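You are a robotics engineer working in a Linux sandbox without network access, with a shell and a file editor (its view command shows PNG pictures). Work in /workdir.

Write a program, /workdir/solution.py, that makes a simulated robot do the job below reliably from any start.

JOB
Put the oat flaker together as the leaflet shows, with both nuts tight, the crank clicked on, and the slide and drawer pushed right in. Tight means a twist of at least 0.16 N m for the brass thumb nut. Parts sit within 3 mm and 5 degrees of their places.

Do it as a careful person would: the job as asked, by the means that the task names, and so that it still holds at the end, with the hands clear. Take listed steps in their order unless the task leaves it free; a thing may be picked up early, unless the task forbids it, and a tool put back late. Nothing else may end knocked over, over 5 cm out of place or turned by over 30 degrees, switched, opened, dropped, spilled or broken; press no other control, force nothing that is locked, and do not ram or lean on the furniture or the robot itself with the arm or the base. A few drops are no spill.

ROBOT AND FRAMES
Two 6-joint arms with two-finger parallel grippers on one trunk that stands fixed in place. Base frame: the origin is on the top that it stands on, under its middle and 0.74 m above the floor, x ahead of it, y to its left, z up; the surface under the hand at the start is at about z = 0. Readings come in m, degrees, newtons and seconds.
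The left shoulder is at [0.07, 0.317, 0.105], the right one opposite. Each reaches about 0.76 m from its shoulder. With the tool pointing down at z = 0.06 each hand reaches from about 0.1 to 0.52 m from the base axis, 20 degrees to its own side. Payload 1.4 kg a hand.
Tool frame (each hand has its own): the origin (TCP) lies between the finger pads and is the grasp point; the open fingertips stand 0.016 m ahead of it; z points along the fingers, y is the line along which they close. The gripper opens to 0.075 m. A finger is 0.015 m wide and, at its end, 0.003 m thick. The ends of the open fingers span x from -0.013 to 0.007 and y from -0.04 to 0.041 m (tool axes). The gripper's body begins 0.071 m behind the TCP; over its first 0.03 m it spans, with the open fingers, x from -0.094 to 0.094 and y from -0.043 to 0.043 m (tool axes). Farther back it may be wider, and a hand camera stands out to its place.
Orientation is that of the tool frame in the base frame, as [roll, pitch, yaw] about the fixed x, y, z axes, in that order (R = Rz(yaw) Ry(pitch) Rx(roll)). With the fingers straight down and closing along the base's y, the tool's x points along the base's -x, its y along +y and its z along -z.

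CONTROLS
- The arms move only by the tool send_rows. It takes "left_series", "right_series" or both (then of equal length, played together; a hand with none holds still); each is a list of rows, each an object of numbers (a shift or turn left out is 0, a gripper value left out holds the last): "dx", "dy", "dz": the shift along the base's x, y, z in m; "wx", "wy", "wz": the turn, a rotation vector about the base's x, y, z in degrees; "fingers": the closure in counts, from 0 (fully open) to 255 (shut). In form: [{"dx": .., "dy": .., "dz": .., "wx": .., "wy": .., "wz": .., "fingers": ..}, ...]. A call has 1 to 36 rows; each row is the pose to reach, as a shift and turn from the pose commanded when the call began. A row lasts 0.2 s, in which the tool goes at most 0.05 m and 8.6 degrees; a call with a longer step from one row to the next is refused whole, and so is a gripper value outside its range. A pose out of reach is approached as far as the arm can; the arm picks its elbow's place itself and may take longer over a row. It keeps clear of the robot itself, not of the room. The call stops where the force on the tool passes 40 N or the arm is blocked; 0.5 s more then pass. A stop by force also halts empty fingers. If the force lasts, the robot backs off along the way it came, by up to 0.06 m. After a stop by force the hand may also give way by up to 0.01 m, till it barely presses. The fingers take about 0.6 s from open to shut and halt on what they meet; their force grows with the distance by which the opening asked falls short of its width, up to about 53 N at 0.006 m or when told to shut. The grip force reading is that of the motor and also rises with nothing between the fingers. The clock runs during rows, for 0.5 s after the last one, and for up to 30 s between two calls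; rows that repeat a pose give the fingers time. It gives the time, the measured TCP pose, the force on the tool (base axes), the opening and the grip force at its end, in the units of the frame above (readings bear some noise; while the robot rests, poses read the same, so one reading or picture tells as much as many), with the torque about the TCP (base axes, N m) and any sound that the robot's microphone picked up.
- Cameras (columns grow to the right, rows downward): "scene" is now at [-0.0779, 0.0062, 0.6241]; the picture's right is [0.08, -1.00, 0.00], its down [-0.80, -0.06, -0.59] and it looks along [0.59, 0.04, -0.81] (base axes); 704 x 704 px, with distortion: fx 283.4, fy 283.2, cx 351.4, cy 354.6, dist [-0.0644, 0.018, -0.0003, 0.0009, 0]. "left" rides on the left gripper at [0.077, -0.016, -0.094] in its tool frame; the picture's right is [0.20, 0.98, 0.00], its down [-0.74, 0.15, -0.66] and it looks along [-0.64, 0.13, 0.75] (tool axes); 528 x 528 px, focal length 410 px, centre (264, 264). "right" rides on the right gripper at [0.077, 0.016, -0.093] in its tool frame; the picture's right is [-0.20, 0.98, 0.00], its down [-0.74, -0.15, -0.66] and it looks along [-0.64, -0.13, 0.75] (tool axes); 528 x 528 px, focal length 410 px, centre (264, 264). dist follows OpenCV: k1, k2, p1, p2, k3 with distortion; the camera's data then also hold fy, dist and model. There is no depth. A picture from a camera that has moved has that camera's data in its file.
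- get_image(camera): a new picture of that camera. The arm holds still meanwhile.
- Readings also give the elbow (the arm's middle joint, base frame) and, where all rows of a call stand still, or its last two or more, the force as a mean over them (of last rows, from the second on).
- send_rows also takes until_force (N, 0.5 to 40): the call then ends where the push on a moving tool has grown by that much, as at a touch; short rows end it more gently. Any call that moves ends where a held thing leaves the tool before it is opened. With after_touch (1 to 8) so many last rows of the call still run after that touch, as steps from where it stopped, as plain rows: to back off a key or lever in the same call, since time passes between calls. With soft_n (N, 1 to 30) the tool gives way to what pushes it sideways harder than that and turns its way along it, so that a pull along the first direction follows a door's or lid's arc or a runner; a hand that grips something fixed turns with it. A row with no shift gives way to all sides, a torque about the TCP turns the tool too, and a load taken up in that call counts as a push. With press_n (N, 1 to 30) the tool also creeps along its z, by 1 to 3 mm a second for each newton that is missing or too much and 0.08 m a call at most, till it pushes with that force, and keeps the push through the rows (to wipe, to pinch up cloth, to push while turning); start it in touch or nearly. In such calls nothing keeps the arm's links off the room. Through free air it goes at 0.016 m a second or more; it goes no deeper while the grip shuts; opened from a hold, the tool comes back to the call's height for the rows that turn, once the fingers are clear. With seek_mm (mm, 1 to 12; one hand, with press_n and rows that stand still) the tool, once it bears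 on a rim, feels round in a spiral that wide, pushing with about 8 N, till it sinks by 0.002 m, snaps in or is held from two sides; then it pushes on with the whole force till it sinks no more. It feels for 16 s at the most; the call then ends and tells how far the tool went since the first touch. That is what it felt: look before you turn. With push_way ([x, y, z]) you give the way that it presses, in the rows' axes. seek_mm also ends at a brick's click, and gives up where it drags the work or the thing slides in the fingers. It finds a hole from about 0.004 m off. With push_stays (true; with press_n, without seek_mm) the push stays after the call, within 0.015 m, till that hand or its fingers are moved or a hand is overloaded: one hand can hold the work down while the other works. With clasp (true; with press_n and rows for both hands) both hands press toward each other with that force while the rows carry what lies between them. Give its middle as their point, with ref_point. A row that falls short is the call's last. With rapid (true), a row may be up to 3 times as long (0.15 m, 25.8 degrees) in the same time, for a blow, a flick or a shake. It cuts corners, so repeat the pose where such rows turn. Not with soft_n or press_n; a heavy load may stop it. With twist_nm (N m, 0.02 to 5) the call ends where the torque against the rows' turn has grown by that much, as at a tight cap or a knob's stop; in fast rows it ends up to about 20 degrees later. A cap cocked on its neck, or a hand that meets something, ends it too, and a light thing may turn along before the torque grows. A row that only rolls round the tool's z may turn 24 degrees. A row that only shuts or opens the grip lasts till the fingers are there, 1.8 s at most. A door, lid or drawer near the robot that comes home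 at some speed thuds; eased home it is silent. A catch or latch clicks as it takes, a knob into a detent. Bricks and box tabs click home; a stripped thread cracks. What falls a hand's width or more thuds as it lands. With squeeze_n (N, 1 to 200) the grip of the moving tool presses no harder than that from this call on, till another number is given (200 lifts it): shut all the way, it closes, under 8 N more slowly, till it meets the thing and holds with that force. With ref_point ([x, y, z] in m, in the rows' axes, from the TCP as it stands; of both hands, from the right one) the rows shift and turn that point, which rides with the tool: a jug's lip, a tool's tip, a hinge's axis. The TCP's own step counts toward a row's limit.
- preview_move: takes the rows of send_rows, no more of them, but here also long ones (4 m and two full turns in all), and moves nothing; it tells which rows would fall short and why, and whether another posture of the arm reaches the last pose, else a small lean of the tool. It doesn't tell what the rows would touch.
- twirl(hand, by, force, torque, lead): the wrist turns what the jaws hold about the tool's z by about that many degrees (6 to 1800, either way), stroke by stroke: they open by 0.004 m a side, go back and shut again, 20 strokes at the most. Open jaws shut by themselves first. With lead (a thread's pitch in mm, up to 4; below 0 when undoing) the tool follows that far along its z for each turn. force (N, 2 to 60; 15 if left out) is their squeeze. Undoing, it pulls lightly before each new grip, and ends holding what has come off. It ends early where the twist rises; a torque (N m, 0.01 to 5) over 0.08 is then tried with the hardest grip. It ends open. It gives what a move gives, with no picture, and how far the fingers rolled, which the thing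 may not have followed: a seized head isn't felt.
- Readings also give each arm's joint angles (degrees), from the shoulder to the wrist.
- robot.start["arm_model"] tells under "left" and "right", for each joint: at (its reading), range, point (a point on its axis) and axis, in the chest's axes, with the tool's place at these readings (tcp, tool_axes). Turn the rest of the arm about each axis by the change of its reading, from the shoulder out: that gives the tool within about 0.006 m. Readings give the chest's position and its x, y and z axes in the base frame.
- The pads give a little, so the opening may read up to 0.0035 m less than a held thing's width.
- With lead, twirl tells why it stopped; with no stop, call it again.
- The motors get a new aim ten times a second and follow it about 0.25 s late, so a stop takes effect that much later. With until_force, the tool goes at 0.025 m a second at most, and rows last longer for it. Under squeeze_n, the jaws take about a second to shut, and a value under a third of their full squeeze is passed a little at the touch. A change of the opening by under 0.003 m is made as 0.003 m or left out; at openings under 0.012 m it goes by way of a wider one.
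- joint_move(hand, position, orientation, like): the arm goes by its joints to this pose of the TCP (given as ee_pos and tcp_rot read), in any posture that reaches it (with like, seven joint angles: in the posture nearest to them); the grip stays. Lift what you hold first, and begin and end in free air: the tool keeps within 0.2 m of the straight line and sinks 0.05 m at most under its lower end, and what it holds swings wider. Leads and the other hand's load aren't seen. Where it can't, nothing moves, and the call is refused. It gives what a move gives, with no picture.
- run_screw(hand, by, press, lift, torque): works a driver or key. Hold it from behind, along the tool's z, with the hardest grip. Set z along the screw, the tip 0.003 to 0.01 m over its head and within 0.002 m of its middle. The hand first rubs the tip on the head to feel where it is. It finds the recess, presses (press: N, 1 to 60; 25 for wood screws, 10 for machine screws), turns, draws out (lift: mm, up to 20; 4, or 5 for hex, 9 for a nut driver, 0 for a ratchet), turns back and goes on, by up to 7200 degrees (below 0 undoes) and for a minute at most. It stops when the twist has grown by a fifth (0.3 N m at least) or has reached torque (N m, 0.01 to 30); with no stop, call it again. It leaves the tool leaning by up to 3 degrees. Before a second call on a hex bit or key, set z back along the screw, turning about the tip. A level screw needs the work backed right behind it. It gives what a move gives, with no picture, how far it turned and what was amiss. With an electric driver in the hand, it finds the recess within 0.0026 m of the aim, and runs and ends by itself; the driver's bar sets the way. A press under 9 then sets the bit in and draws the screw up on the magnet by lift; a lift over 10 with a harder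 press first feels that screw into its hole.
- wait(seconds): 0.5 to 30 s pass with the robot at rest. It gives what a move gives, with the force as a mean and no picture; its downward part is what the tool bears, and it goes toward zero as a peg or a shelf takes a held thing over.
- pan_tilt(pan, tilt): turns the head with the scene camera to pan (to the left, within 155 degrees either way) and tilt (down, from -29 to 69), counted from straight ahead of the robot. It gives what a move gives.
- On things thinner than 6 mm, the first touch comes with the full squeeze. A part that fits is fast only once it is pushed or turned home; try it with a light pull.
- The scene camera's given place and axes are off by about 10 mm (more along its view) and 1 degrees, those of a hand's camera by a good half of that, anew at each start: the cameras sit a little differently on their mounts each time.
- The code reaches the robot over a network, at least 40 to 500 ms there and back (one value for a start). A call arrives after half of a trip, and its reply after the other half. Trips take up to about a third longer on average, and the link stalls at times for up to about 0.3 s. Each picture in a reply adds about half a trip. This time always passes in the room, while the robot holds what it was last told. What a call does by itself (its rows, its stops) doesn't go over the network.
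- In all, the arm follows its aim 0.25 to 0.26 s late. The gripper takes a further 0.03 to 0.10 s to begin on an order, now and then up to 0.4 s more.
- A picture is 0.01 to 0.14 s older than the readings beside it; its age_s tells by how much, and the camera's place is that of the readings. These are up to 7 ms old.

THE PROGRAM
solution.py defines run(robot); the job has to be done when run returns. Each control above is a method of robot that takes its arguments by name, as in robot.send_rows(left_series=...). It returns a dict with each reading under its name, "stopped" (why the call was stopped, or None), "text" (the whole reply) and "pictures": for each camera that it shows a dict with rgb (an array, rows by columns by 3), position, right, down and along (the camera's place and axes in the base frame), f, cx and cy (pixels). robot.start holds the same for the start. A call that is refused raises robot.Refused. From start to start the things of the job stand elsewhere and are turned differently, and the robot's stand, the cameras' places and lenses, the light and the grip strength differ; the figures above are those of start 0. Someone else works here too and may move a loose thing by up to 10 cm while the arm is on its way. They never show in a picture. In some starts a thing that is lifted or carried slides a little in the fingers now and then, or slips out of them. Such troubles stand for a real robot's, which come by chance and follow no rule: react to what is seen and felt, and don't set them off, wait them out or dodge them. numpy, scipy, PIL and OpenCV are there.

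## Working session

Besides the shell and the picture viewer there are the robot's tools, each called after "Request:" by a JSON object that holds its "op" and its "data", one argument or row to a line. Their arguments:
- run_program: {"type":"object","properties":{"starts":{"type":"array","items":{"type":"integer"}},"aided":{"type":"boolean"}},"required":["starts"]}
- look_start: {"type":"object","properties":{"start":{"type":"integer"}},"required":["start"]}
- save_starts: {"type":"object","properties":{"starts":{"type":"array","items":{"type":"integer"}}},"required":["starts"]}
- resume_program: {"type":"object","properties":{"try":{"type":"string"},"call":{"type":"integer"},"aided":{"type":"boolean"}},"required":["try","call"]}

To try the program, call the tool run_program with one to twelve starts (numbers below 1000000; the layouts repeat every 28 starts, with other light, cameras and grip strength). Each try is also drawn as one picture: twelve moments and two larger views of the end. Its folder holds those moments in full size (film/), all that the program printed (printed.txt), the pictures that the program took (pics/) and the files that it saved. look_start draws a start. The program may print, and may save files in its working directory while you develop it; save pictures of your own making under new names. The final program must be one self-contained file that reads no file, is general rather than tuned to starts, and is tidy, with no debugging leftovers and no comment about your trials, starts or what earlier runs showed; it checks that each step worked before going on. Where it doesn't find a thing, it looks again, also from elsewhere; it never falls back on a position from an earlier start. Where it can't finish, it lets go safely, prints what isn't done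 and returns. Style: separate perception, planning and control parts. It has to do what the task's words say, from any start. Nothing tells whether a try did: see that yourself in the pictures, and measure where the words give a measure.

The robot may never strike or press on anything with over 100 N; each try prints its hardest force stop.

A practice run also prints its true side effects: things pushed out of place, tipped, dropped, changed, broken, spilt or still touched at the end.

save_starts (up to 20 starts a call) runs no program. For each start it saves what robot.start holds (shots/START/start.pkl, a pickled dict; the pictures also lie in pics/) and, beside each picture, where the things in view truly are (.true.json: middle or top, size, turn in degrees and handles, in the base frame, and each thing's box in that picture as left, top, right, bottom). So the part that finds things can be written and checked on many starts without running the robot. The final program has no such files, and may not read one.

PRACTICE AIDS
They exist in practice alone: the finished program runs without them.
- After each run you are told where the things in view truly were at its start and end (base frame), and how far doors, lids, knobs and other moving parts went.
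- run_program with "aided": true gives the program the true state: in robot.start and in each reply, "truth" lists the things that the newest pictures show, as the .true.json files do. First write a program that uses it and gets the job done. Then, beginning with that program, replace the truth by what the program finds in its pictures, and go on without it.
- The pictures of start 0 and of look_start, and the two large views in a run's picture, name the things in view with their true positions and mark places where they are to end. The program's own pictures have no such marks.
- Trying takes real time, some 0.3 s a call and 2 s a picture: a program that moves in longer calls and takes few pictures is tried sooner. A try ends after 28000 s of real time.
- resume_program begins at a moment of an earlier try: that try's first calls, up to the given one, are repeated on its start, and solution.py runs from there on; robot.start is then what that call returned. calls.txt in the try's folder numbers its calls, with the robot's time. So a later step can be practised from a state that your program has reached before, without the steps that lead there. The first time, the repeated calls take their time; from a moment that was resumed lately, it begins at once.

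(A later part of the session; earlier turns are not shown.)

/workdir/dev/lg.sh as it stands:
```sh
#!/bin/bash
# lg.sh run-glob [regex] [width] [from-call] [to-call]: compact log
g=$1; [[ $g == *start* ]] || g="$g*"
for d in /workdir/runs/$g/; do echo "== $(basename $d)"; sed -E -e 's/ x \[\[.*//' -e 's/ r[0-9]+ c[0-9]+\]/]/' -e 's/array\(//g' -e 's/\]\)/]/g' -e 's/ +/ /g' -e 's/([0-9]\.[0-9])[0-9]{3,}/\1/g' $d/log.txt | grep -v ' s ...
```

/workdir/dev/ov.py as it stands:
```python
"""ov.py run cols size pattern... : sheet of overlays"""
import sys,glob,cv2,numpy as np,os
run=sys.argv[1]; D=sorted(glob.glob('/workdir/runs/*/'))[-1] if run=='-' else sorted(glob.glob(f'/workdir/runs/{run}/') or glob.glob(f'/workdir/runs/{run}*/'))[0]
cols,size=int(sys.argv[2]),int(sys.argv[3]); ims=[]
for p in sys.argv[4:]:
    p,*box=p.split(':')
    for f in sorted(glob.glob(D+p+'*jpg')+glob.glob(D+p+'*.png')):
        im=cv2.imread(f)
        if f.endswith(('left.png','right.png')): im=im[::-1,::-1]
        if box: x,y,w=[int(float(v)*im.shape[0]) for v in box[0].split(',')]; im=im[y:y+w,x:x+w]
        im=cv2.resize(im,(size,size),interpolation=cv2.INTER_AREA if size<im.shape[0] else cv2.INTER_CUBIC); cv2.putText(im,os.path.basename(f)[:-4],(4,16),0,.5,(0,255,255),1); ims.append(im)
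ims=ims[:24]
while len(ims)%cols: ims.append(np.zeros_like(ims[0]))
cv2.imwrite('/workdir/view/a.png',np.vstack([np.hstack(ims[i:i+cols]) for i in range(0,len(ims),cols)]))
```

View /workdir/view/a.png

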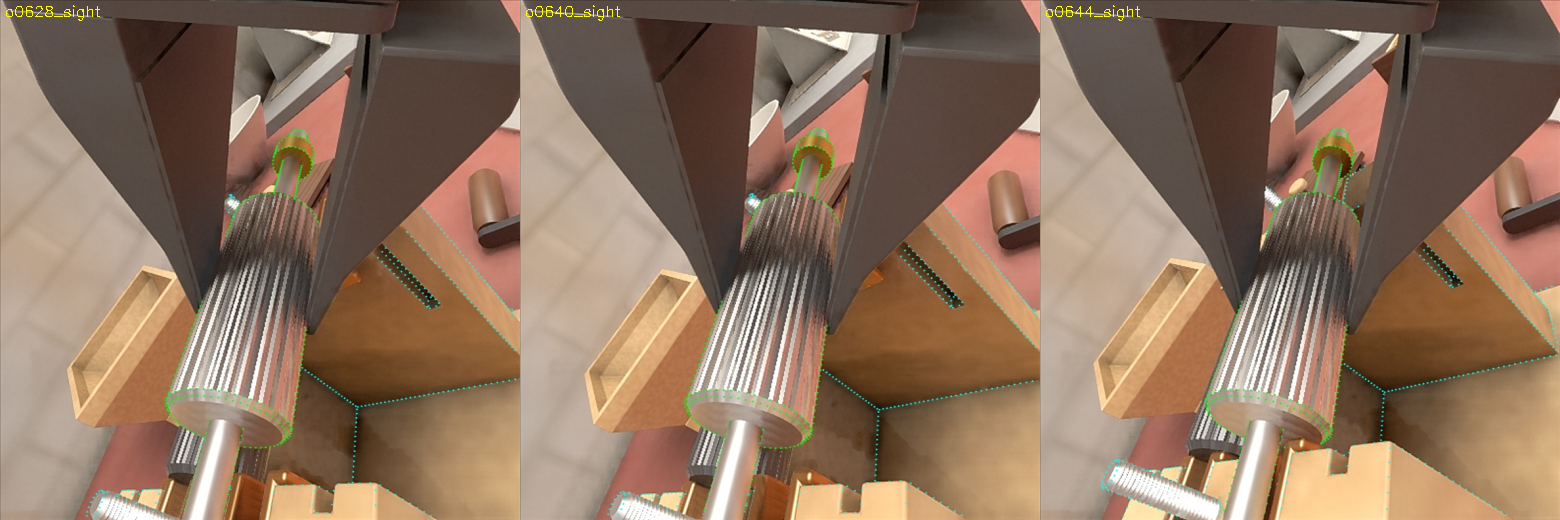

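```bash
cd /workdir; dev/lg.sh 047_start41 'TROUBLE|stopped|ODD|preview' 330; dev/lg.sh 047_start46 '' 200 657 700; dev/lg.sh 047_start66 'TROUBLE|CHECK|ODD|stopped' 200
```

```text
== 047_start41
[11 20s] preview 31 left (row 27: joint 4 at its end (1 is at the shoulder); short by 0.037 m and 300.0 degrees; another post
[12 20s] preview 31 left (row 27: joint 4 at its end (1 is at the shoulder); short by 0.037 m and 300.0 degrees; another post
[13 20s] preview 31 left (row 27: joint 4 at its end (1 is at the shoulder); short by 0.037 m and 300.0 degrees; another post
[14 20s] preview 32 left (row 30: joint 4 at its end (1 is at the shoulder); short by 0.039 m and 320.0 degrees; another post
[15 20s] preview 32 left (row 30: joint 4 at its end (1 is at the shoulder); short by 0.039 m and 320.0 degrees; another post
[16 20s] preview 32 left (row 30: joint 4 at its end (1 is at the shoulder); short by 0.039 m and 320.0 degrees; another post
[17 20s] preview 31 left (row 25: joint 4 at its end (1 is at the shoulder); short by 0.038 m and 312.0 degrees; another post
[18 20s] preview 31 left (row 25: joint 4 at its end (1 is at the shoulder); short by 0.038 m and 312.0 degrees; another post
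[19 20s] preview 31 left (row 25: joint 4 at its end (1 is at the shoulder); short by 0.038 m and 312.0 degrees; another post
[20 20s] preview 29 left (row 25: joint 4 at its end (1 is at the shoulder); short by 0.028 m and 225.0 degrees; another post
[21 20s] preview 29 left (row 25: joint 4 at its end (1 is at the shoulder); short by 0.028 m and 225.0 degrees; another post
[22 20s] preview 29 left (row 25: joint 4 at its end (1 is at the shoulder); short by 0.028 m and 225.0 degrees; another post
[23 20s] preview 32 left (row 24: joint 4 at its end (1 is at the shoulder); short by 0.028 m and 241.0 degrees; another post
[24 20s] preview 32 left (row 24: joint 4 at its end (1 is at the shoulder); short by 0.028 m and 241.0 degrees; another post
[25 20s] preview 32 left (row 24: joint 4 at its end (1 is at the shoulder); short by 0.028 m and 241.0 degrees; another post
[26 20s] preview 29 left (row 26: joint 4, 6 at its end (1 is at the shoulder); short by 0.029 m and 225.0 degrees; another p
[27 20s] preview 29 left (row 26: joint 4, 6 at its end (1 is at the shoulder); short by 0.029 m and 225.0 degrees; another p
[28 20s] preview 29 left (row 26: joint 4, 6 at its end (1 is at the shoulder); short by 0.029 m and 225.0 degrees; another p
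[29 20s] preview 40 left (row 22: joint 4 at its end (1 is at the shoulder); short by 0.03 m and 295.0 degrees; another postu
[30 20s] preview 40 left (row 22: joint 4 at its end (1 is at the shoulder); short by 0.03 m and 295.0 degrees; another postu
[31 20s] preview 40 left (row 22: joint 4 at its end (1 is at the shoulder); short by 0.03 m and 295.0 degrees; another postu
[32 20s] preview 36 left (row 24: joint 4 at its end (1 is at the shoulder); short by 0.029 m and 275.0 degrees; another post
[33 20s] preview 36 left (row 24: joint 4 at its end (1 is at the shoulder); short by 0.029 m and 275.0 degrees; another post
[34 20s] preview 36 left (row 24: joint 4 at its end (1 is at the shoulder); short by 0.029 m and 275.0 degrees; another post
[35 20s] preview 40 left (row 22: joint 4 at its end (1 is at the shoulder); short by 0.03 m and 298.0 degrees; another postu
[36 20s] preview 40 left (row 22: joint 4 at its end (1 is at the shoulder); short by 0.03 m and 298.0 degrees; another postu
[37 20s] preview 40 left (row 22: joint 4 at its end (1 is at the shoulder); short by 0.03 m and 298.0 degrees; another postu
[183 274s] call send_rows {} stopped: None | left hand out of reach, approached as far as the arm can: row 3 (row 3: the arm would meet the other arm; short by 0.006 m and 0.0 degrees)
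[184 276s] TROUBLE front left bush an arm was stopped: left hand out of reach, approached as far as the arm can
[235 348s] preview 26 left (row 25: joint 4 at its end (1 is at the shoulder); short by 0.027 m and 278.0 degrees; another post
[236 348s] preview 26 left (row 25: joint 4 at its end (1 is at the shoulder); short by 0.027 m and 278.0 degrees; another post
[237 348s] preview 26 left (row 25: joint 4 at its end (1 is at the shoulder); short by 0.027 m and 278.0 degrees; another post
[238 348s] preview 26 left (row 25: joint 4 at its end (1 is at the shoulder); short by 0.027 m and 278.0 degrees; another post
[239 348s] preview 26 left (row 25: joint 4 at its end (1 is at the shoulder); short by 0.027 m and 278.0 degrees; another post
[240 348s] preview 26 left (row 25: joint 4 at its end (1 is at the shoulder); short by 0.027 m and 278.0 degrees; another post
[241 348s] preview 26 left (row 25: joint 4 at its end (1 is at the shoulder); short by 0.027 m and 278.0 degrees; another post
[242 348s] preview 26 left (row 25: joint 4 at its end (1 is at the shoulder); short by 0.027 m and 278.0 degrees; another post
[243 348s] preview 26 left (row 25: joint 4 at its end (1 is at the shoulder); short by 0.027 m and 278.0 degrees; another post
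[244 348s] preview 26 left (row 25: joint 4 at its end (1 is at the shoulder); short by 0.027 m and 278.0 degrees; another post
[245 348s] preview 26 left (row 25: joint 4 at its end (1 is at the shoulder); short by 0.027 m and 278.0 degrees; another post
[246 348s] preview 26 left (row 25: joint 4 at its end (1 is at the shoulder); short by 0.027 m and 278.0 degrees; another post
[247 348s] preview 26 left (row 25: joint 4 at its end (1 is at the shoulder); short by 0.027 m and 278.0 degrees; another post
[248 348s] preview 26 left (row 25: joint 4 at its end (1 is at the shoulder); short by 0.027 m and 278.0 degrees; another post
[249 348s] preview 26 left (row 25: joint 4 at its end (1 is at the shoulder); short by 0.027 m and 278.0 degrees; another post
[250 348s] preview 26 left (row 25: joint 4 at its end (1 is at the shoulder); short by 0.027 m and 278.0 degrees; another post
[251 348s] preview 26 left (row 25: joint 4 at its end (1 is at the shoulder); short by 0.027 m and 278.0 degrees; another post
[252 348s] preview 26 left (row 25: joint 4 at its end (1 is at the shoulder); short by 0.027 m and 278.0 degrees; another post
[253 348s] preview 26 left (row 25: joint 4 at its end (1 is at the shoulder); short by 0.027 m and 278.0 degrees; another post
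[254 348s] preview 26 left (row 25: joint 4 at its end (1 is at the shoulder); short by 0.027 m and 278.0 degrees; another post
[255 348s] preview 26 left (row 25: joint 4 at its end (1 is at the shoulder); short by 0.027 m and 278.0 degrees; another post
[256 348s] preview 26 left (row 25: joint 4 at its end (1 is at the shoulder); short by 0.027 m and 278.0 degrees; another post
[257 348s] preview 26 left (row 25: joint 4 at its end (1 is at the shoulder); short by 0.027 m and 278.0 degrees; another post
[258 348s] preview 26 left (row 25: joint 4 at its end (1 is at the shoulder); short by 0.027 m and 278.0 degrees; another post
[259 348s] preview 26 left (row 25: joint 4 at its end (1 is at the shoulder); short by 0.027 m and 278.0 degrees; another post
[260 348s] preview 26 left (row 25: joint 4 at its end (1 is at the shoulder); short by 0.027 m and 278.0 degrees; another post
[261 348s] preview 26 left (row 25: joint 4 at its end (1 is at the shoulder); short by 0.027 m and 278.0 degrees; another post
[262 348s] preview 26 left (row 25: joint 4 at its end (1 is at the shoulder); short by 0.027 m and 278.0 degrees; another post
[263 348s] preview 26 left (row 25: joint 4 at its end (1 is at the shoulder); short by 0.027 m and 278.0 degrees; another post
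[264 348s] preview 26 left (row 25: joint 4 at its end (1 is at the shoulder); short by 0.027 m and 278.0 degrees; another post
[265 348s] preview 26 left (row 25: joint 4 at its end (1 is at the shoulder); short by 0.027 m and 278.0 degrees; another post
[266 348s] preview 26 left (row 25: joint 4 at its end (1 is at the shoulder); short by 0.027 m and 278.0 degrees; another post
[267 348s] preview 26 left (row 25: joint 4 at its end (1 is at the shoulder); short by 0.027 m and 278.0 degrees; another post
[268 348s] preview 26 left (row 25: joint 4 at its end (1 is at the shoulder); short by 0.027 m and 278.0 degrees; another post
[269 348s] preview 26 left (row 25: joint 4 at its end (1 is at the shoulder); short by 0.027 m and 278.0 degrees; another post
[270 348s] preview 26 left (row 25: joint 4 at its end (1 is at the shoulder); short by 0.027 m and 278.0 degrees; another post
[271 348s] preview 26 left (row 25: joint 4 at its end (1 is at the shoulder); short by 0.027 m and 278.0 degrees; another post
[272 348s] preview 26 left (row 25: joint 4 at its end (1 is at the shoulder); short by 0.027 m and 278.0 degrees; another post
[273 348s] preview 26 left (row 25: joint 4 at its end (1 is at the shoulder); short by 0.027 m and 278.0 degrees; another post
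[274 348s] preview 26 left (row 25: joint 4 at its end (1 is at the shoulder); short by 0.027 m and 278.0 degrees; another post
[275 348s] preview 26 left (row 25: joint 4 at its end (1 is at the shoulder); short by 0.027 m and 278.0 degrees; another post
[276 348s] preview 26 left (row 25: joint 4 at its end (1 is at the shoulder); short by 0.027 m and 278.0 degrees; another post
[277 348s] preview 26 left (row 25: joint 4 at its end (1 is at the shoulder); short by 0.027 m and 278.0 degrees; another post
[278 348s] preview 26 left (row 25: joint 4 at its end (1 is at the shoulder); short by 0.027 m and 278.0 degrees; another post
[279 348s] preview 26 left (row 25: joint 4 at its end (1 is at the shoulder); short by 0.027 m and 278.0 degrees; another post
[280 348s] preview 26 left (row 25: joint 4 at its end (1 is at the shoulder); short by 0.027 m and 278.0 degrees; another post
[281 348s] preview 26 left (row 25: joint 4 at its end (1 is at the shoulder); short by 0.027 m and 278.0 degrees; another post
[282 348s] preview 26 left (row 25: joint 4 at its end (1 is at the shoulder); short by 0.027 m and 278.0 degrees; another post
[283 348s] preview 26 left (row 25: joint 4 at its end (1 is at the shoulder); short by 0.027 m and 278.0 degrees; another post
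[284 348s] preview 26 left (row 25: joint 4 at its end (1 is at the shoulder); short by 0.027 m and 278.0 degrees; another post
[285 348s] preview 26 left (row 25: joint 4 at its end (1 is at the shoulder); short by 0.027 m and 278.0 degrees; another post
[286 348s] preview 26 left (row 25: joint 4 at its end (1 is at the shoulder); short by 0.027 m and 278.0 degrees; another post
[287 348s] preview 26 left (row 25: joint 4 at its end (1 is at the shoulder); short by 0.027 m and 278.0 degrees; another post
[288 348s] preview 26 left (row 25: joint 4 at its end (1 is at the shoulder); short by 0.027 m and 278.0 degrees; another post
[289 348s] preview 26 left (row 25: joint 4 at its end (1 is at the shoulder); short by 0.027 m and 278.0 degrees; another post
[290 348s] preview 26 left (row 25: joint 4 at its end (1 is at the shoulder); short by 0.027 m and 278.0 degrees; another post
[291 348s] preview 26 left (row 25: joint 4 at its end (1 is at the shoulder); short by 0.027 m and 278.0 degrees; another post
[292 348s] preview 26 left (row 25: joint 4 at its end (1 is at the shoulder); short by 0.027 m and 278.0 degrees; another post
[293 348s] preview 26 left (row 25: joint 4 at its end (1 is at the shoulder); short by 0.027 m and 278.0 degrees; another post
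[294 348s] preview 26 left (row 25: joint 4 at its end (1 is at the shoulder); short by 0.027 m and 278.0 degrees; another post
[295 348s] preview 26 left (row 25: joint 4 at its end (1 is at the shoulder); short by 0.027 m and 278.0 degrees; another post
[296 348s] preview 26 left (row 25: joint 4 at its end (1 is at the shoulder); short by 0.027 m and 278.0 degrees; another post
[297 348s] preview 26 left (row 25: joint 4 at its end (1 is at the shoulder); short by 0.027 m and 278.0 degrees; another post
[298 348s] preview 26 left (row 25: joint 4 at its end (1 is at the shoulder); short by 0.027 m and 278.0 degrees; another post
[299 348s] preview 26 left (row 25: joint 4 at its end (1 is at the shoulder); short by 0.027 m and 278.0 degrees; another post
[300 348s] preview 26 left (row 25: joint 4 at its end (1 is at the shoulder); short by 0.027 m and 278.0 degrees; another post
[301 348s] preview 26 left (row 25: joint 4 at its end (1 is at the shoulder); short by 0.027 m and 278.0 degrees; another post
[302 348s] preview 26 left (row 25: joint 4 at its end (1 is at the shoulder); short by 0.027 m and 278.0 degrees; another post
[303 348s] preview 26 left (row 25: joint 4 at its end (1 is at the shoulder); short by 0.027 m and 278.0 degrees; another post
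[304 348s] preview 26 left (row 25: joint 4 at its end (1 is at the shoulder); short by 0.027 m and 278.0 degrees; another post
[305 348s] preview 26 left (row 25: joint 4 at its end (1 is at the shoulder); short by 0.027 m and 278.0 degrees; another post
[306 348s] preview 26 left (row 25: joint 4 at its end (1 is at the shoulder); short by 0.027 m and 278.0 degrees; another post
[307 348s] preview 26 left (row 25: joint 4 at its end (1 is at the shoulder); short by 0.027 m and 278.0 degrees; another post
[308 348s] preview 26 left (row 25: joint 4 at its end (1 is at the shoulder); short by 0.027 m and 278.0 degrees; another post
[309 348s] preview 26 left (row 25: joint 4 at its end (1 is at the shoulder); short by 0.027 m and 278.0 degrees; another post
[310 348s] preview 26 left (row 25: joint 4 at its end (1 is at the shoulder); short by 0.027 m and 278.0 degrees; another post
[311 348s] preview 26 left (row 25: joint 4 at its end (1 is at the shoulder); short by 0.027 m and 278.0 degrees; another post
[312 348s] preview 26 left (row 25: joint 4 at its end (1 is at the shoulder); short by 0.027 m and 278.0 degrees; another post
[313 348s] preview 26 left (row 25: joint 4 at its end (1 is at the shoulder); short by 0.027 m and 278.0 degrees; another post
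[314 348s] preview 26 left (row 25: joint 4 at its end (1 is at the shoulder); short by 0.027 m and 278.0 degrees; another post
[315 348s] preview 26 left (row 25: joint 4 at its end (1 is at the shoulder); short by 0.027 m and 278.0 degrees; another post
[316 348s] preview 26 left (row 25: joint 4 at its end (1 is at the shoulder); short by 0.027 m and 278.0 degrees; another post
[317 348s] preview 26 left (row 25: joint 4 at its end (1 is at the shoulder); short by 0.027 m and 278.0 degrees; another post
[318 348s] preview 26 left (row 25: joint 4 at its end (1 is at the shoulder); short by 0.027 m and 278.0 degrees; another post
[319 348s] preview 26 left (row 25: joint 4 at its end (1 is at the shoulder); short by 0.027 m and 278.0 degrees; another post
[320 348s] preview 26 left (row 25: joint 4 at its end (1 is at the shoulder); short by 0.027 m and 278.0 degrees; another post
[321 348s] preview 26 left (row 25: joint 4 at its end (1 is at the shoulder); short by 0.027 m and 278.0 degrees; another post
[322 348s] preview 26 left (row 25: joint 4 at its end (1 is at the shoulder); short by 0.027 m and 278.0 degrees; another post
[323 348s] preview 26 left (row 25: joint 4 at its end (1 is at the shoulder); short by 0.027 m and 278.0 degrees; another post
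< truncated lines 120-159 >
...554s] preview 27 right (row 25: joint 4 at its end (1 is at the shoulder); short by 0.022 m and 289.0 degrees; another post
[967 1554s] preview 27 right (row 25: joint 4 at its end (1 is at the shoulder); short by 0.022 m and 289.0 degrees; another post
[968 1554s] preview 31 right (row 29: joint 4 at its end (1 is at the shoulder); short by 0.022 m and 289.0 degrees; another post
[969 1554s] preview 27 right (row 25: joint 4 at its end (1 is at the shoulder); short by 0.022 m and 289.0 degrees; another post
[970 1554s] preview 27 right (row 25: joint 4 at its end (1 is at the shoulder); short by 0.022 m and 289.0 degrees; another post
[971 1554s] preview 31 right (row 29: joint 4 at its end (1 is at the shoulder); short by 0.022 m and 289.0 degrees; another post
[972 1554s] preview 27 right (row 25: joint 4 at its end (1 is at the shoulder); short by 0.022 m and 289.0 degrees; another post
[973 1554s] preview 27 right (row 25: joint 4 at its end (1 is at the shoulder); short by 0.022 m and 289.0 degrees; another post
[974 1554s] preview 31 right (row 29: joint 4 at its end (1 is at the shoulder); short by 0.022 m and 289.0 degrees; another post
[975 1554s] preview 27 right (row 25: joint 4 at its end (1 is at the shoulder); short by 0.022 m and 289.0 degrees; another post
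[976 1554s] preview 27 right (row 25: joint 4 at its end (1 is at the shoulder); short by 0.022 m and 289.0 degrees; another post
[977 1554s] preview 31 right (row 29: joint 4 at its end (1 is at the shoulder); short by 0.022 m and 289.0 degrees; another post
[978 1554s] preview 27 right (row 25: joint 4 at its end (1 is at the shoulder); short by 0.022 m and 289.0 degrees; another post
[979 1554s] preview 27 right (row 25: joint 4 at its end (1 is at the shoulder); short by 0.022 m and 289.0 degrees; another post
[980 1554s] preview 31 right (row 29: joint 4 at its end (1 is at the shoulder); short by 0.022 m and 289.0 degrees; another post
[981 1554s] preview 27 right (row 25: joint 4 at its end (1 is at the shoulder); short by 0.022 m and 289.0 degrees; another post
[982 1554s] preview 27 right (row 25: joint 4 at its end (1 is at the shoulder); short by 0.022 m and 289.0 degrees; another post
[983 1554s] preview 31 right (row 29: joint 4 at its end (1 is at the shoulder); short by 0.022 m and 289.0 degrees; another post
[984 1554s] preview 27 right (row 25: joint 4 at its end (1 is at the shoulder); short by 0.022 m and 289.0 degrees; another post
[985 1554s] preview 27 right (row 25: joint 4 at its end (1 is at the shoulder); short by 0.022 m and 289.0 degrees; another post
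[986 1554s] preview 31 right (row 29: joint 4 at its end (1 is at the shoulder); short by 0.022 m and 289.0 degrees; another post
[987 1554s] preview 27 right (row 25: joint 4 at its end (1 is at the shoulder); short by 0.022 m and 289.0 degrees; another post
[988 1554s] preview 27 right (row 25: joint 4 at its end (1 is at the shoulder); short by 0.022 m and 289.0 degrees; another post
[989 1554s] preview 31 right (row 29: joint 4 at its end (1 is at the shoulder); short by 0.022 m and 289.0 degrees; another post
[990 1554s] preview 27 right (row 25: joint 4 at its end (1 is at the shoulder); short by 0.022 m and 289.0 degrees; another post
[991 1554s] preview 27 right (row 25: joint 4 at its end (1 is at the shoulder); short by 0.022 m and 289.0 degrees; another post
[992 1554s] preview 31 right (row 29: joint 4 at its end (1 is at the shoulder); short by 0.022 m and 289.0 degrees; another post
[1022 1636s] preview 37 right (row 25: joint 4 at its end (1 is at the shoulder); short by 0.025 m and 263.0 degrees; another post
[1023 1636s] preview 37 right (row 25: joint 4 at its end (1 is at the shoulder); short by 0.025 m and 263.0 degrees; another post
[1024 1636s] preview 37 right (row 25: joint 4 at its end (1 is at the shoulder); short by 0.025 m and 263.0 degrees; another post
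[1025 1636s] preview 35 right (row 25: joint 4 at its end (1 is at the shoulder); short by 0.032 m and 281.0 degrees; another post
[1026 1636s] preview 35 right (row 25: joint 4 at its end (1 is at the shoulder); short by 0.032 m and 281.0 degrees; another post
[1027 1636s] preview 35 right (row 25: joint 4 at its end (1 is at the shoulder); short by 0.033 m and 281.0 degrees; another post
[1044 1670s] preview 26 left (row 24: joint 4 at its end (1 is at the shoulder); short by 0.031 m and 278.0 degrees; another post
[1045 1670s] preview 26 left (row 24: joint 4 at its end (1 is at the shoulder); short by 0.031 m and 278.0 degrees; another post
[1046 1670s] preview 26 left (row 24: joint 4 at its end (1 is at the shoulder); short by 0.031 m and 278.0 degrees; another post
[1047 1670s] preview 26 left (row 24: joint 4 at its end (1 is at the shoulder); short by 0.031 m and 278.0 degrees; another post
[1048 1670s] preview 26 left (row 24: joint 4 at its end (1 is at the shoulder); short by 0.031 m and 278.0 degrees; another post
[1049 1670s] preview 26 left (row 24: joint 4 at its end (1 is at the shoulder); short by 0.031 m and 278.0 degrees; another post
[1050 1670s] preview 26 left (row 24: joint 4 at its end (1 is at the shoulder); short by 0.031 m and 278.0 degrees; another post
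[1051 1670s] preview 26 left (row 24: joint 4 at its end (1 is at the shoulder); short by 0.031 m and 278.0 degrees; another post
[1052 1670s] preview 26 left (row 24: joint 4 at its end (1 is at the shoulder); short by 0.031 m and 278.0 degrees; another post
[1053 1670s] preview 26 left (row 24: joint 4 at its end (1 is at the shoulder); short by 0.031 m and 278.0 degrees; another post
[1054 1670s] preview 26 left (row 24: joint 4 at its end (1 is at the shoulder); short by 0.031 m and 278.0 degrees; another post
[1055 1670s] preview 26 left (row 24: joint 4 at its end (1 is at the shoulder); short by 0.031 m and 278.0 degrees; another post
[1056 1670s] preview 26 left (row 24: joint 4 at its end (1 is at the shoulder); short by 0.031 m and 278.0 degrees; another post
[1057 1670s] preview 26 left (row 24: joint 4 at its end (1 is at the shoulder); short by 0.031 m and 278.0 degrees; another post
[1058 1670s] preview 26 left (row 24: joint 4 at its end (1 is at the shoulder); short by 0.031 m and 278.0 degrees; another post
[1059 1670s] preview 26 left (row 24: joint 4 at its end (1 is at the shoulder); short by 0.031 m and 278.0 degrees; another post
[1060 1670s] preview 26 left (row 24: joint 4 at its end (1 is at the shoulder); short by 0.031 m and 278.0 degrees; another post
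[1061 1670s] preview 26 left (row 24: joint 4 at its end (1 is at the shoulder); short by 0.031 m and 278.0 degrees; another post
[1062 1670s] preview 26 left (row 24: joint 4 at its end (1 is at the shoulder); short by 0.031 m and 278.0 degrees; another post
[1063 1670s] preview 26 left (row 24: joint 4 at its end (1 is at the shoulder); short by 0.031 m and 278.0 degrees; another post
[1064 1670s] preview 26 left (row 24: joint 4 at its end (1 is at the shoulder); short by 0.031 m and 278.0 degrees; another post
[1065 1670s] preview 26 left (row 24: joint 4 at its end (1 is at the shoulder); short by 0.031 m and 278.0 degrees; another post
[1066 1670s] preview 26 left (row 24: joint 4 at its end (1 is at the shoulder); short by 0.031 m and 278.0 degrees; another post
[1067 1670s] preview 26 left (row 24: joint 4 at its end (1 is at the shoulder); short by 0.031 m and 278.0 degrees; another post
[1068 1670s] preview 26 left (row 24: joint 4 at its end (1 is at the shoulder); short by 0.031 m and 278.0 degrees; another post
[1069 1670s] preview 26 left (row 24: joint 4 at its end (1 is at the shoulder); short by 0.031 m and 278.0 degrees; another post
[1070 1670s] preview 26 left (row 24: joint 4 at its end (1 is at the shoulder); short by 0.031 m and 278.0 degrees; another post
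[1071 1670s] preview 26 left (row 24: joint 4 at its end (1 is at the shoulder); short by 0.031 m and 278.0 degrees; another post
[1072 1670s] preview 26 left (row 24: joint 4 at its end (1 is at the shoulder); short by 0.031 m and 278.0 degrees; another post
[1073 1670s] preview 26 left (row 24: joint 4 at its end (1 is at the shoulder); short by 0.031 m and 278.0 degrees; another post
[1074 1670s] preview 26 left (row 24: joint 4 at its end (1 is at the shoulder); short by 0.031 m and 278.0 degrees; another post
[1075 1670s] preview 26 left (row 24: joint 4 at its end (1 is at the shoulder); short by 0.031 m and 278.0 degrees; another post
[1076 1670s] preview 26 left (row 24: joint 4 at its end (1 is at the shoulder); short by 0.031 m and 278.0 degrees; another post
[1077 1670s] preview 26 left (row 24: joint 4 at its end (1 is at the shoulder); short by 0.031 m and 278.0 degrees; another post
[1078 1670s] preview 26 left (row 24: joint 4 at its end (1 is at the shoulder); short by 0.031 m and 278.0 degrees; another post
[1079 1670s] preview 26 left (row 24: joint 4 at its end (1 is at the shoulder); short by 0.031 m and 278.0 degrees; another post
[1080 1670s] preview 26 left (row 24: joint 4 at its end (1 is at the shoulder); short by 0.031 m and 278.0 degrees; another post
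[1081 1670s] preview 26 left (row 24: joint 4 at its end (1 is at the shoulder); short by 0.031 m and 278.0 degrees; another post
[1082 1670s] preview 26 left (row 24: joint 4 at its end (1 is at the shoulder); short by 0.031 m and 278.0 degrees; another post
[1083 1670s] preview 26 left (row 24: joint 4 at its end (1 is at the shoulder); short by 0.031 m and 278.0 degrees; another post
[1084 1670s] preview 26 left (row 24: joint 4 at its end (1 is at the shoulder); short by 0.031 m and 278.0 degrees; another post
[1085 1670s] preview 26 left (row 24: joint 4 at its end (1 is at the shoulder); short by 0.031 m and 278.0 degrees; another post
[1086 1670s] preview 26 left (row 24: joint 4 at its end (1 is at the shoulder); short by 0.031 m and 278.0 degrees; another post
[1087 1670s] preview 26 left (row 24: joint 4 at its end (1 is at the shoulder); short by 0.031 m and 278.0 degrees; another post
[1088 1670s] preview 26 left (row 24: joint 4 at its end (1 is at the shoulder); short by 0.031 m and 278.0 degrees; another post
[1089 1670s] preview 26 left (row 24: joint 4 at its end (1 is at the shoulder); short by 0.031 m and 278.0 degrees; another post
[1090 1670s] preview 26 left (row 24: joint 4 at its end (1 is at the shoulder); short by 0.031 m and 278.0 degrees; another post
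[1091 1670s] preview 26 left (row 24: joint 4 at its end (1 is at the shoulder); short by 0.031 m and 278.0 degrees; another post
[1092 1670s] preview 26 left (row 24: joint 4 at its end (1 is at the shoulder); short by 0.031 m and 278.0 degrees; another post
[1093 1670s] preview 26 left (row 24: joint 4 at its end (1 is at the shoulder); short by 0.031 m and 278.0 degrees; another post
[1094 1670s] preview 26 left (row 24: joint 4 at its end (1 is at the shoulder); short by 0.031 m and 278.0 degrees; another post
[1095 1670s] preview 26 left (row 24: joint 4 at its end (1 is at the shoulder); short by 0.031 m and 278.0 degrees; another post
[1096 1670s] preview 26 left (row 24: joint 4 at its end (1 is at the shoulder); short by 0.031 m and 278.0 degrees; another post
[1097 1670s] preview 26 left (row 24: joint 4 at its end (1 is at the shoulder); short by 0.031 m and 278.0 degrees; another post
[1158 1793s] preview 40 right (row 36: joint 6 at its end (1 is at the shoulder); short by 0.023 m and 184.0 degrees; another post
[1159 1793s] preview 40 right (row 36: joint 6 at its end (1 is at the shoulder); short by 0.023 m and 184.0 degrees; another post
[1160 1793s] preview 40 right (row 36: joint 6 at its end (1 is at the shoulder); short by 0.023 m and 184.0 degrees; another post
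[1160 1793s] TROUBLE drawer the right arm has no way there
[1197 1862s] call send_rows {} stopped: stopped in row 8 (right hand): the held thing left the tool; the commanded pose is now the measured one | stopped in row 8 (right hand): the held thing left the tool; the commanded pose is now the measured one
[1203 1873s] call send_rows {} stopped: stopped in row 12 (right hand): the force on the tool passed its limit at 47 N (the readings are from after the stop); the commanded pose is now the measured one | stops so far: 1, the hardest at 47 N / stopped in row 12 (right hand): the force on the tool passed its limit at 47 N (the rea
[1203 1873s] pushed 3 stopped in row 12 (right hand): the force on the tool passed its limit at 47 N (the readings are from after the stop); the commanded pose is now the measured one [-28.21 -2.33 11.58 -2.45 2.44 4.96] [-1.1 0.2 2. ]
== 047_start46
[660 729s] fit locate full guard block full guard block 0.67/265
[663 730s] fit locate guard guard 0.74/211
[663 730s] moves guard [280.25 141.33 35. ] [('right', 16, [ 0.01, 0.34, -0.94], [ 384.93, -109.15])]
[668 742s] fit before grasp guard 0.63/141
[670 746s] TROUBLE back guard the hand cannot get at the guard
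[675 757s] fit locate guard guard 0.68/212
[675 757s] moves guard [280.85 139.61 35. ] [('right', 16, [ 0.01, 0.34, -0.94], [ 384.93, -109.15])]
[680 770s] fit before grasp guard 0.60/135
[682 773s] closed 3.2 3.8 [-1.29 0.19 -2.87 -0.16 -0.47 -0.08] [2.1 2.5 0.3]
[684 774s] fit sight guard 0.85/134
[688 777s] fit sight guard 0.84/134 frame 0.84/352
[690 779s] fit sight guard 0.85/134 frame 0.83/333
[690 779s] hover [ 0.46 0.54 -1.97 -0.3 0.23 0.11]
[691 782s] entered 0 short 1.2 [-0.09 0.7 1.25 -0.02 -0.56 -0.06] [-3.4 0.3 -1.9]
[692 785s] sunk 1.5 short -0.0 [-0.1 0.47 -0.01 -0.03 -0.14 0.08] [2.4 0.8 2. ]
[696 788s] fit inspect guard 0.90/95 frame 0.75/349
[696 788s] error guard [0.05 0.62 0.05 0.35 0.01 0.01]
[696 788s] CHECKPOINT back guard
== 047_start66
[66 91s] CHECKPOINT calibrated
[126 193s] CHECKPOINT back left bush
[151 234s] CHECKPOINT back right bush
[176 272s] CHECKPOINT front left bush
[208 316s] call send_rows {} stopped: None | left hand out of reach, approached as far as the arm can: row 1 (row 1: the arm would meet the other arm; short by 0.003 m and 3.0 degrees)
[209 318s] TROUBLE front right bush an arm was stopped: left hand out of reach, approached as far as the arm can
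[261 393s] CHECKPOINT front right bush
[295 442s] CHECKPOINT short roller
[333 489s] CHECKPOINT long roller
[360 524s] CHECKPOINT back guard
[382 549s] CHECKPOINT front guard
[404 575s] CHECKPOINT left clamp
[455 632s] CHECKPOINT right clamp
[566 872s] CHECKPOINT left nut
[694 1112s] CHECKPOINT right nut
[737 1174s] ODD send_rows {'heard': 'snap'}
[741 1178s] CHECKPOINT crank
[779 1224s] CHECKPOINT hopper
[911 1431s] CHECKPOINT slide
[937 1469s] TROUBLE drawer the right arm has no way there
[1044 1629s] TROUBLE drawer the drawer does not go in
[1114 1738s] TROUBLE drawer the drawer does not go in
[1200 1869s] TROUBLE drawer the drawer does not go in
[1270 1980s] TROUBLE drawer the drawer does not go in
[1334 2096s] CHECKPOINT drawer
[1362 2131s] CHECKPOINT lid
```

```bash
cd /workdir; sed -i 's#| cut -c1-${3:-170}; done#| cut -c1-${3:-170} | awk '"'"'/ preview /{p++; if (p>2) next} !/ preview /{p=0} {print}'"'"' | head -${N:-45}; done#' dev/lg.sh; dev/lg.sh 047_start41 '' 150 1161 1215; N=22 dev/lg.sh 047_start66 '' 190 912 985
```

```text
== 047_start41
[1169 1812s] fit locate drawer drawer 0.86/539
[1169 1812s] moves drawer [ 221.68 -500.88 28.25] [('right', 94, [ 0.02, 0.87, -0.5 ], [ 245.21, -102.21])]
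[1172 1817s] fit before grasp drawer 0.69/231
[1174 1821s] closed 11.5 11.5 [-1.02 0.35 0.08 0.19 0.03 -0.21] [-0.2 -1.1 1.7]
[1176 1822s] fit sight drawer 0.77/158
[1183 1838s] fit sight drawer 0.71/378 frame 0.75/439
[1186 1841s] fit sight drawer 0.72/426 frame 0.73/416
[1186 1841s] hover [-0.87 -0.08 -1.27 0.06 0.3 0.59]
[1187 1846s] entered 0 short 1.5 [-1.64 -0.05 -1.95 0.02 0.37 -0.24] [-1.6 0.9 -1.7]
[1188 1848s] sunk 1.5 short -1.8 [ 1.99 0.86 1.27 0.66 -0.06 0.24] [-2. 0.3 -1. ]
[1193 1851s] fit inspect drawer 0.66/402 frame 0.71/412
[1193 1851s] error drawer [-42.29 0.69 0.84 0.43 -0.19 0.52]
[1197 1862s] call send_rows {} stopped: stopped in row 8 (right hand): the held thing left the tool; the commanded pose is now the measured one | stop
[1201 1868s] fit align frame 0.73/246 drawer 0.09/144
[1203 1873s] call send_rows {} stopped: stopped in row 12 (right hand): the force on the tool passed its limit at 47 N (the readings are from after th
[1203 1873s] pushed 3 stopped in row 12 (right hand): the force on the tool passed its limit at 47 N (the readings are from after the stop); the comma
[1209 1881s] fit inspect drawer 0.64/275 frame 0.74/452
[1209 1881s] error drawer [-12.48 1.47 0.39 -0.45 -0.3 -1.67]
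[1214 1897s] fit inspect drawer 0.67/231 frame 0.74/343
[1214 1897s] error drawer [-10.67 -1.15 -0.61 -0.04 0.16 -1.2 ]
== 047_start66
[914 1437s] fit locate drawer drawer 0.76/551
[914 1437s] moves drawer [ 266.86 -544.96 28.25] [('right', 3, [ 0., 0., -1.], [ 301.25, -478.75]), ('right', 95, [ 0.01, 0.87, -0.5 ], [270.12, -2.79])]
[917 1442s] fit before grasp drawer 0.76/416
[919 1446s] closed 4.4 4.7 [-0.72 -0.14 0.48 -0.06 0.05 0.02] [-1.7 -0.8 2.6]
[921 1447s] fit sight drawer 0.74/326
[930 1459s] fit locate drawer drawer 0.83/484
[930 1459s] moves drawer [ 276.71 -499.83 28.25] [('right', 95, [ 0.01, 0.87, -0.5 ], [270.12, -2.79])]
[933 1464s] fit before grasp drawer 0.67/254
[935 1468s] closed 11.5 11.5 [-1.03 -0.96 -0.32 0.23 -0.12 0.3 ] [2.2 0. 1.3]
[937 1469s] fit sight drawer 0.71/168
[937 1469s] TROUBLE drawer the right arm has no way there
[946 1480s] fit locate drawer drawer 0.76/561
[946 1480s] moves drawer [ 280.46 -501.45 28.25] [('right', 33, [ 0., 0., -1.], [132.24, 8.5 ]), ('left', 61, [-0.01, -0.87, -0.5 ], [270.12, -2.79])]
[949 1486s] fit before grasp drawer 0.67/449
[951 1490s] closed 4.4 4.7 [ 0.6 0.5 -1.29 -0.01 0.2 0.03] [-1.1 -0.5 1.3]
[953 1491s] fit sight drawer 0.71/387
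[962 1509s] preview 34 left (row 25: joint 4 at its end (1 is at the shoulder); short by 0.014 m and 224.0 degrees; another post
[963 1509s] preview 34 left (row 25: joint 4 at its end (1 is at the shoulder); short by 0.014 m and 224.0 degrees; another post
[970 1514s] fit locate drawer drawer 0.79/565
[970 1514s] moves drawer [158.74 17.97 28.25] [('left', 61, [-0.01, -0.87, -0.5 ], [270.12, -2.79])]
[973 1519s] fit before grasp drawer 0.70/270
[975 1523s] closed 11.5 11.5 [-1.75 -0.25 0.73 0.05 -0.32 0. ] [-0.5 0. 1.8]
```

```bash
cd /workdir; N=14 dev/lg.sh 047_start66 '' 150 976 1000; grep -m1 'held thing left' runs/047_start41/log.txt | cut -c1-100; sed -n 1189,1200p runs/047_start41/calls.txt | tr '\n' ';'; python3 dev/ov.py 047_start41 3 500 o1193 o1201; cp view/a.png view/b.png; python3 dev/ov.py 047_start66 3 500 o098[0-9]_sight o099[0-2]; python3 -c "
import cv2,numpy as np
a=cv2.imread('/workdir/view/a.png')[:500]; b=cv2.imread('/workdir/view/b.png')[:500]; cv2.imwrite('/workdir/view/a.png',np.vstack([b,a]))"
```

```text
== 047_start66
[977 1524s] fit sight drawer 0.70/175
[984 1532s] fit sight drawer 0.65/355 frame 0.64/459
[987 1534s] fit sight drawer 0.64/364 frame 0.62/466
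[987 1534s] hover [-16.9 -1.78 -1.89 -0.02 2.67 -2.28]
[988 1539s] entered 0 short 52.2 [-47.38 -2.97 1.56 -0.82 8.89 -5.34] [-9.8 -1.1 3.2]
[992 1542s] fit sight drawer 0.63/361 frame 0.63/465
[992 1542s] hover [-17.68 -2.8 -1.09 -0.2 3.1 -2.48]
[993 1546s] entered 1 short 53.9 [-48.8 -2.5 0.04 -0.78 8.99 -5.66] [-10.4 -0.1 2.3]
[997 1550s] fit sight drawer 0.63/363 frame 0.65/489
[997 1550s] hover [-17.51 -1.21 -4.02 0.25 3.03 -2.67]
[998 1555s] entered 2 short 53.1 [-48.67 0.7 -2.24 -0.09 9.17 -4.77] [-10.5 -0.2 2.1]
[1197 1862s r1939 c161]   call send_rows {} stopped: stopped in row 8 (right hand): the held thing l
1189 1849.4 s send_rows;1190 1850.4 s send_rows;1191 1851.4 s send_rows;1192 1851.7 s get_image;1193 1852.1 s get_image;1194 1854.5 s preview_move;1195 1859.9 s send_rows;1196 1860.4 s preview_move;1197 1862.5 s send_rows;1198 1862.9 s preview_move;1199 1866.5 s send_rows;1200 1867.5 s joint_move;
```

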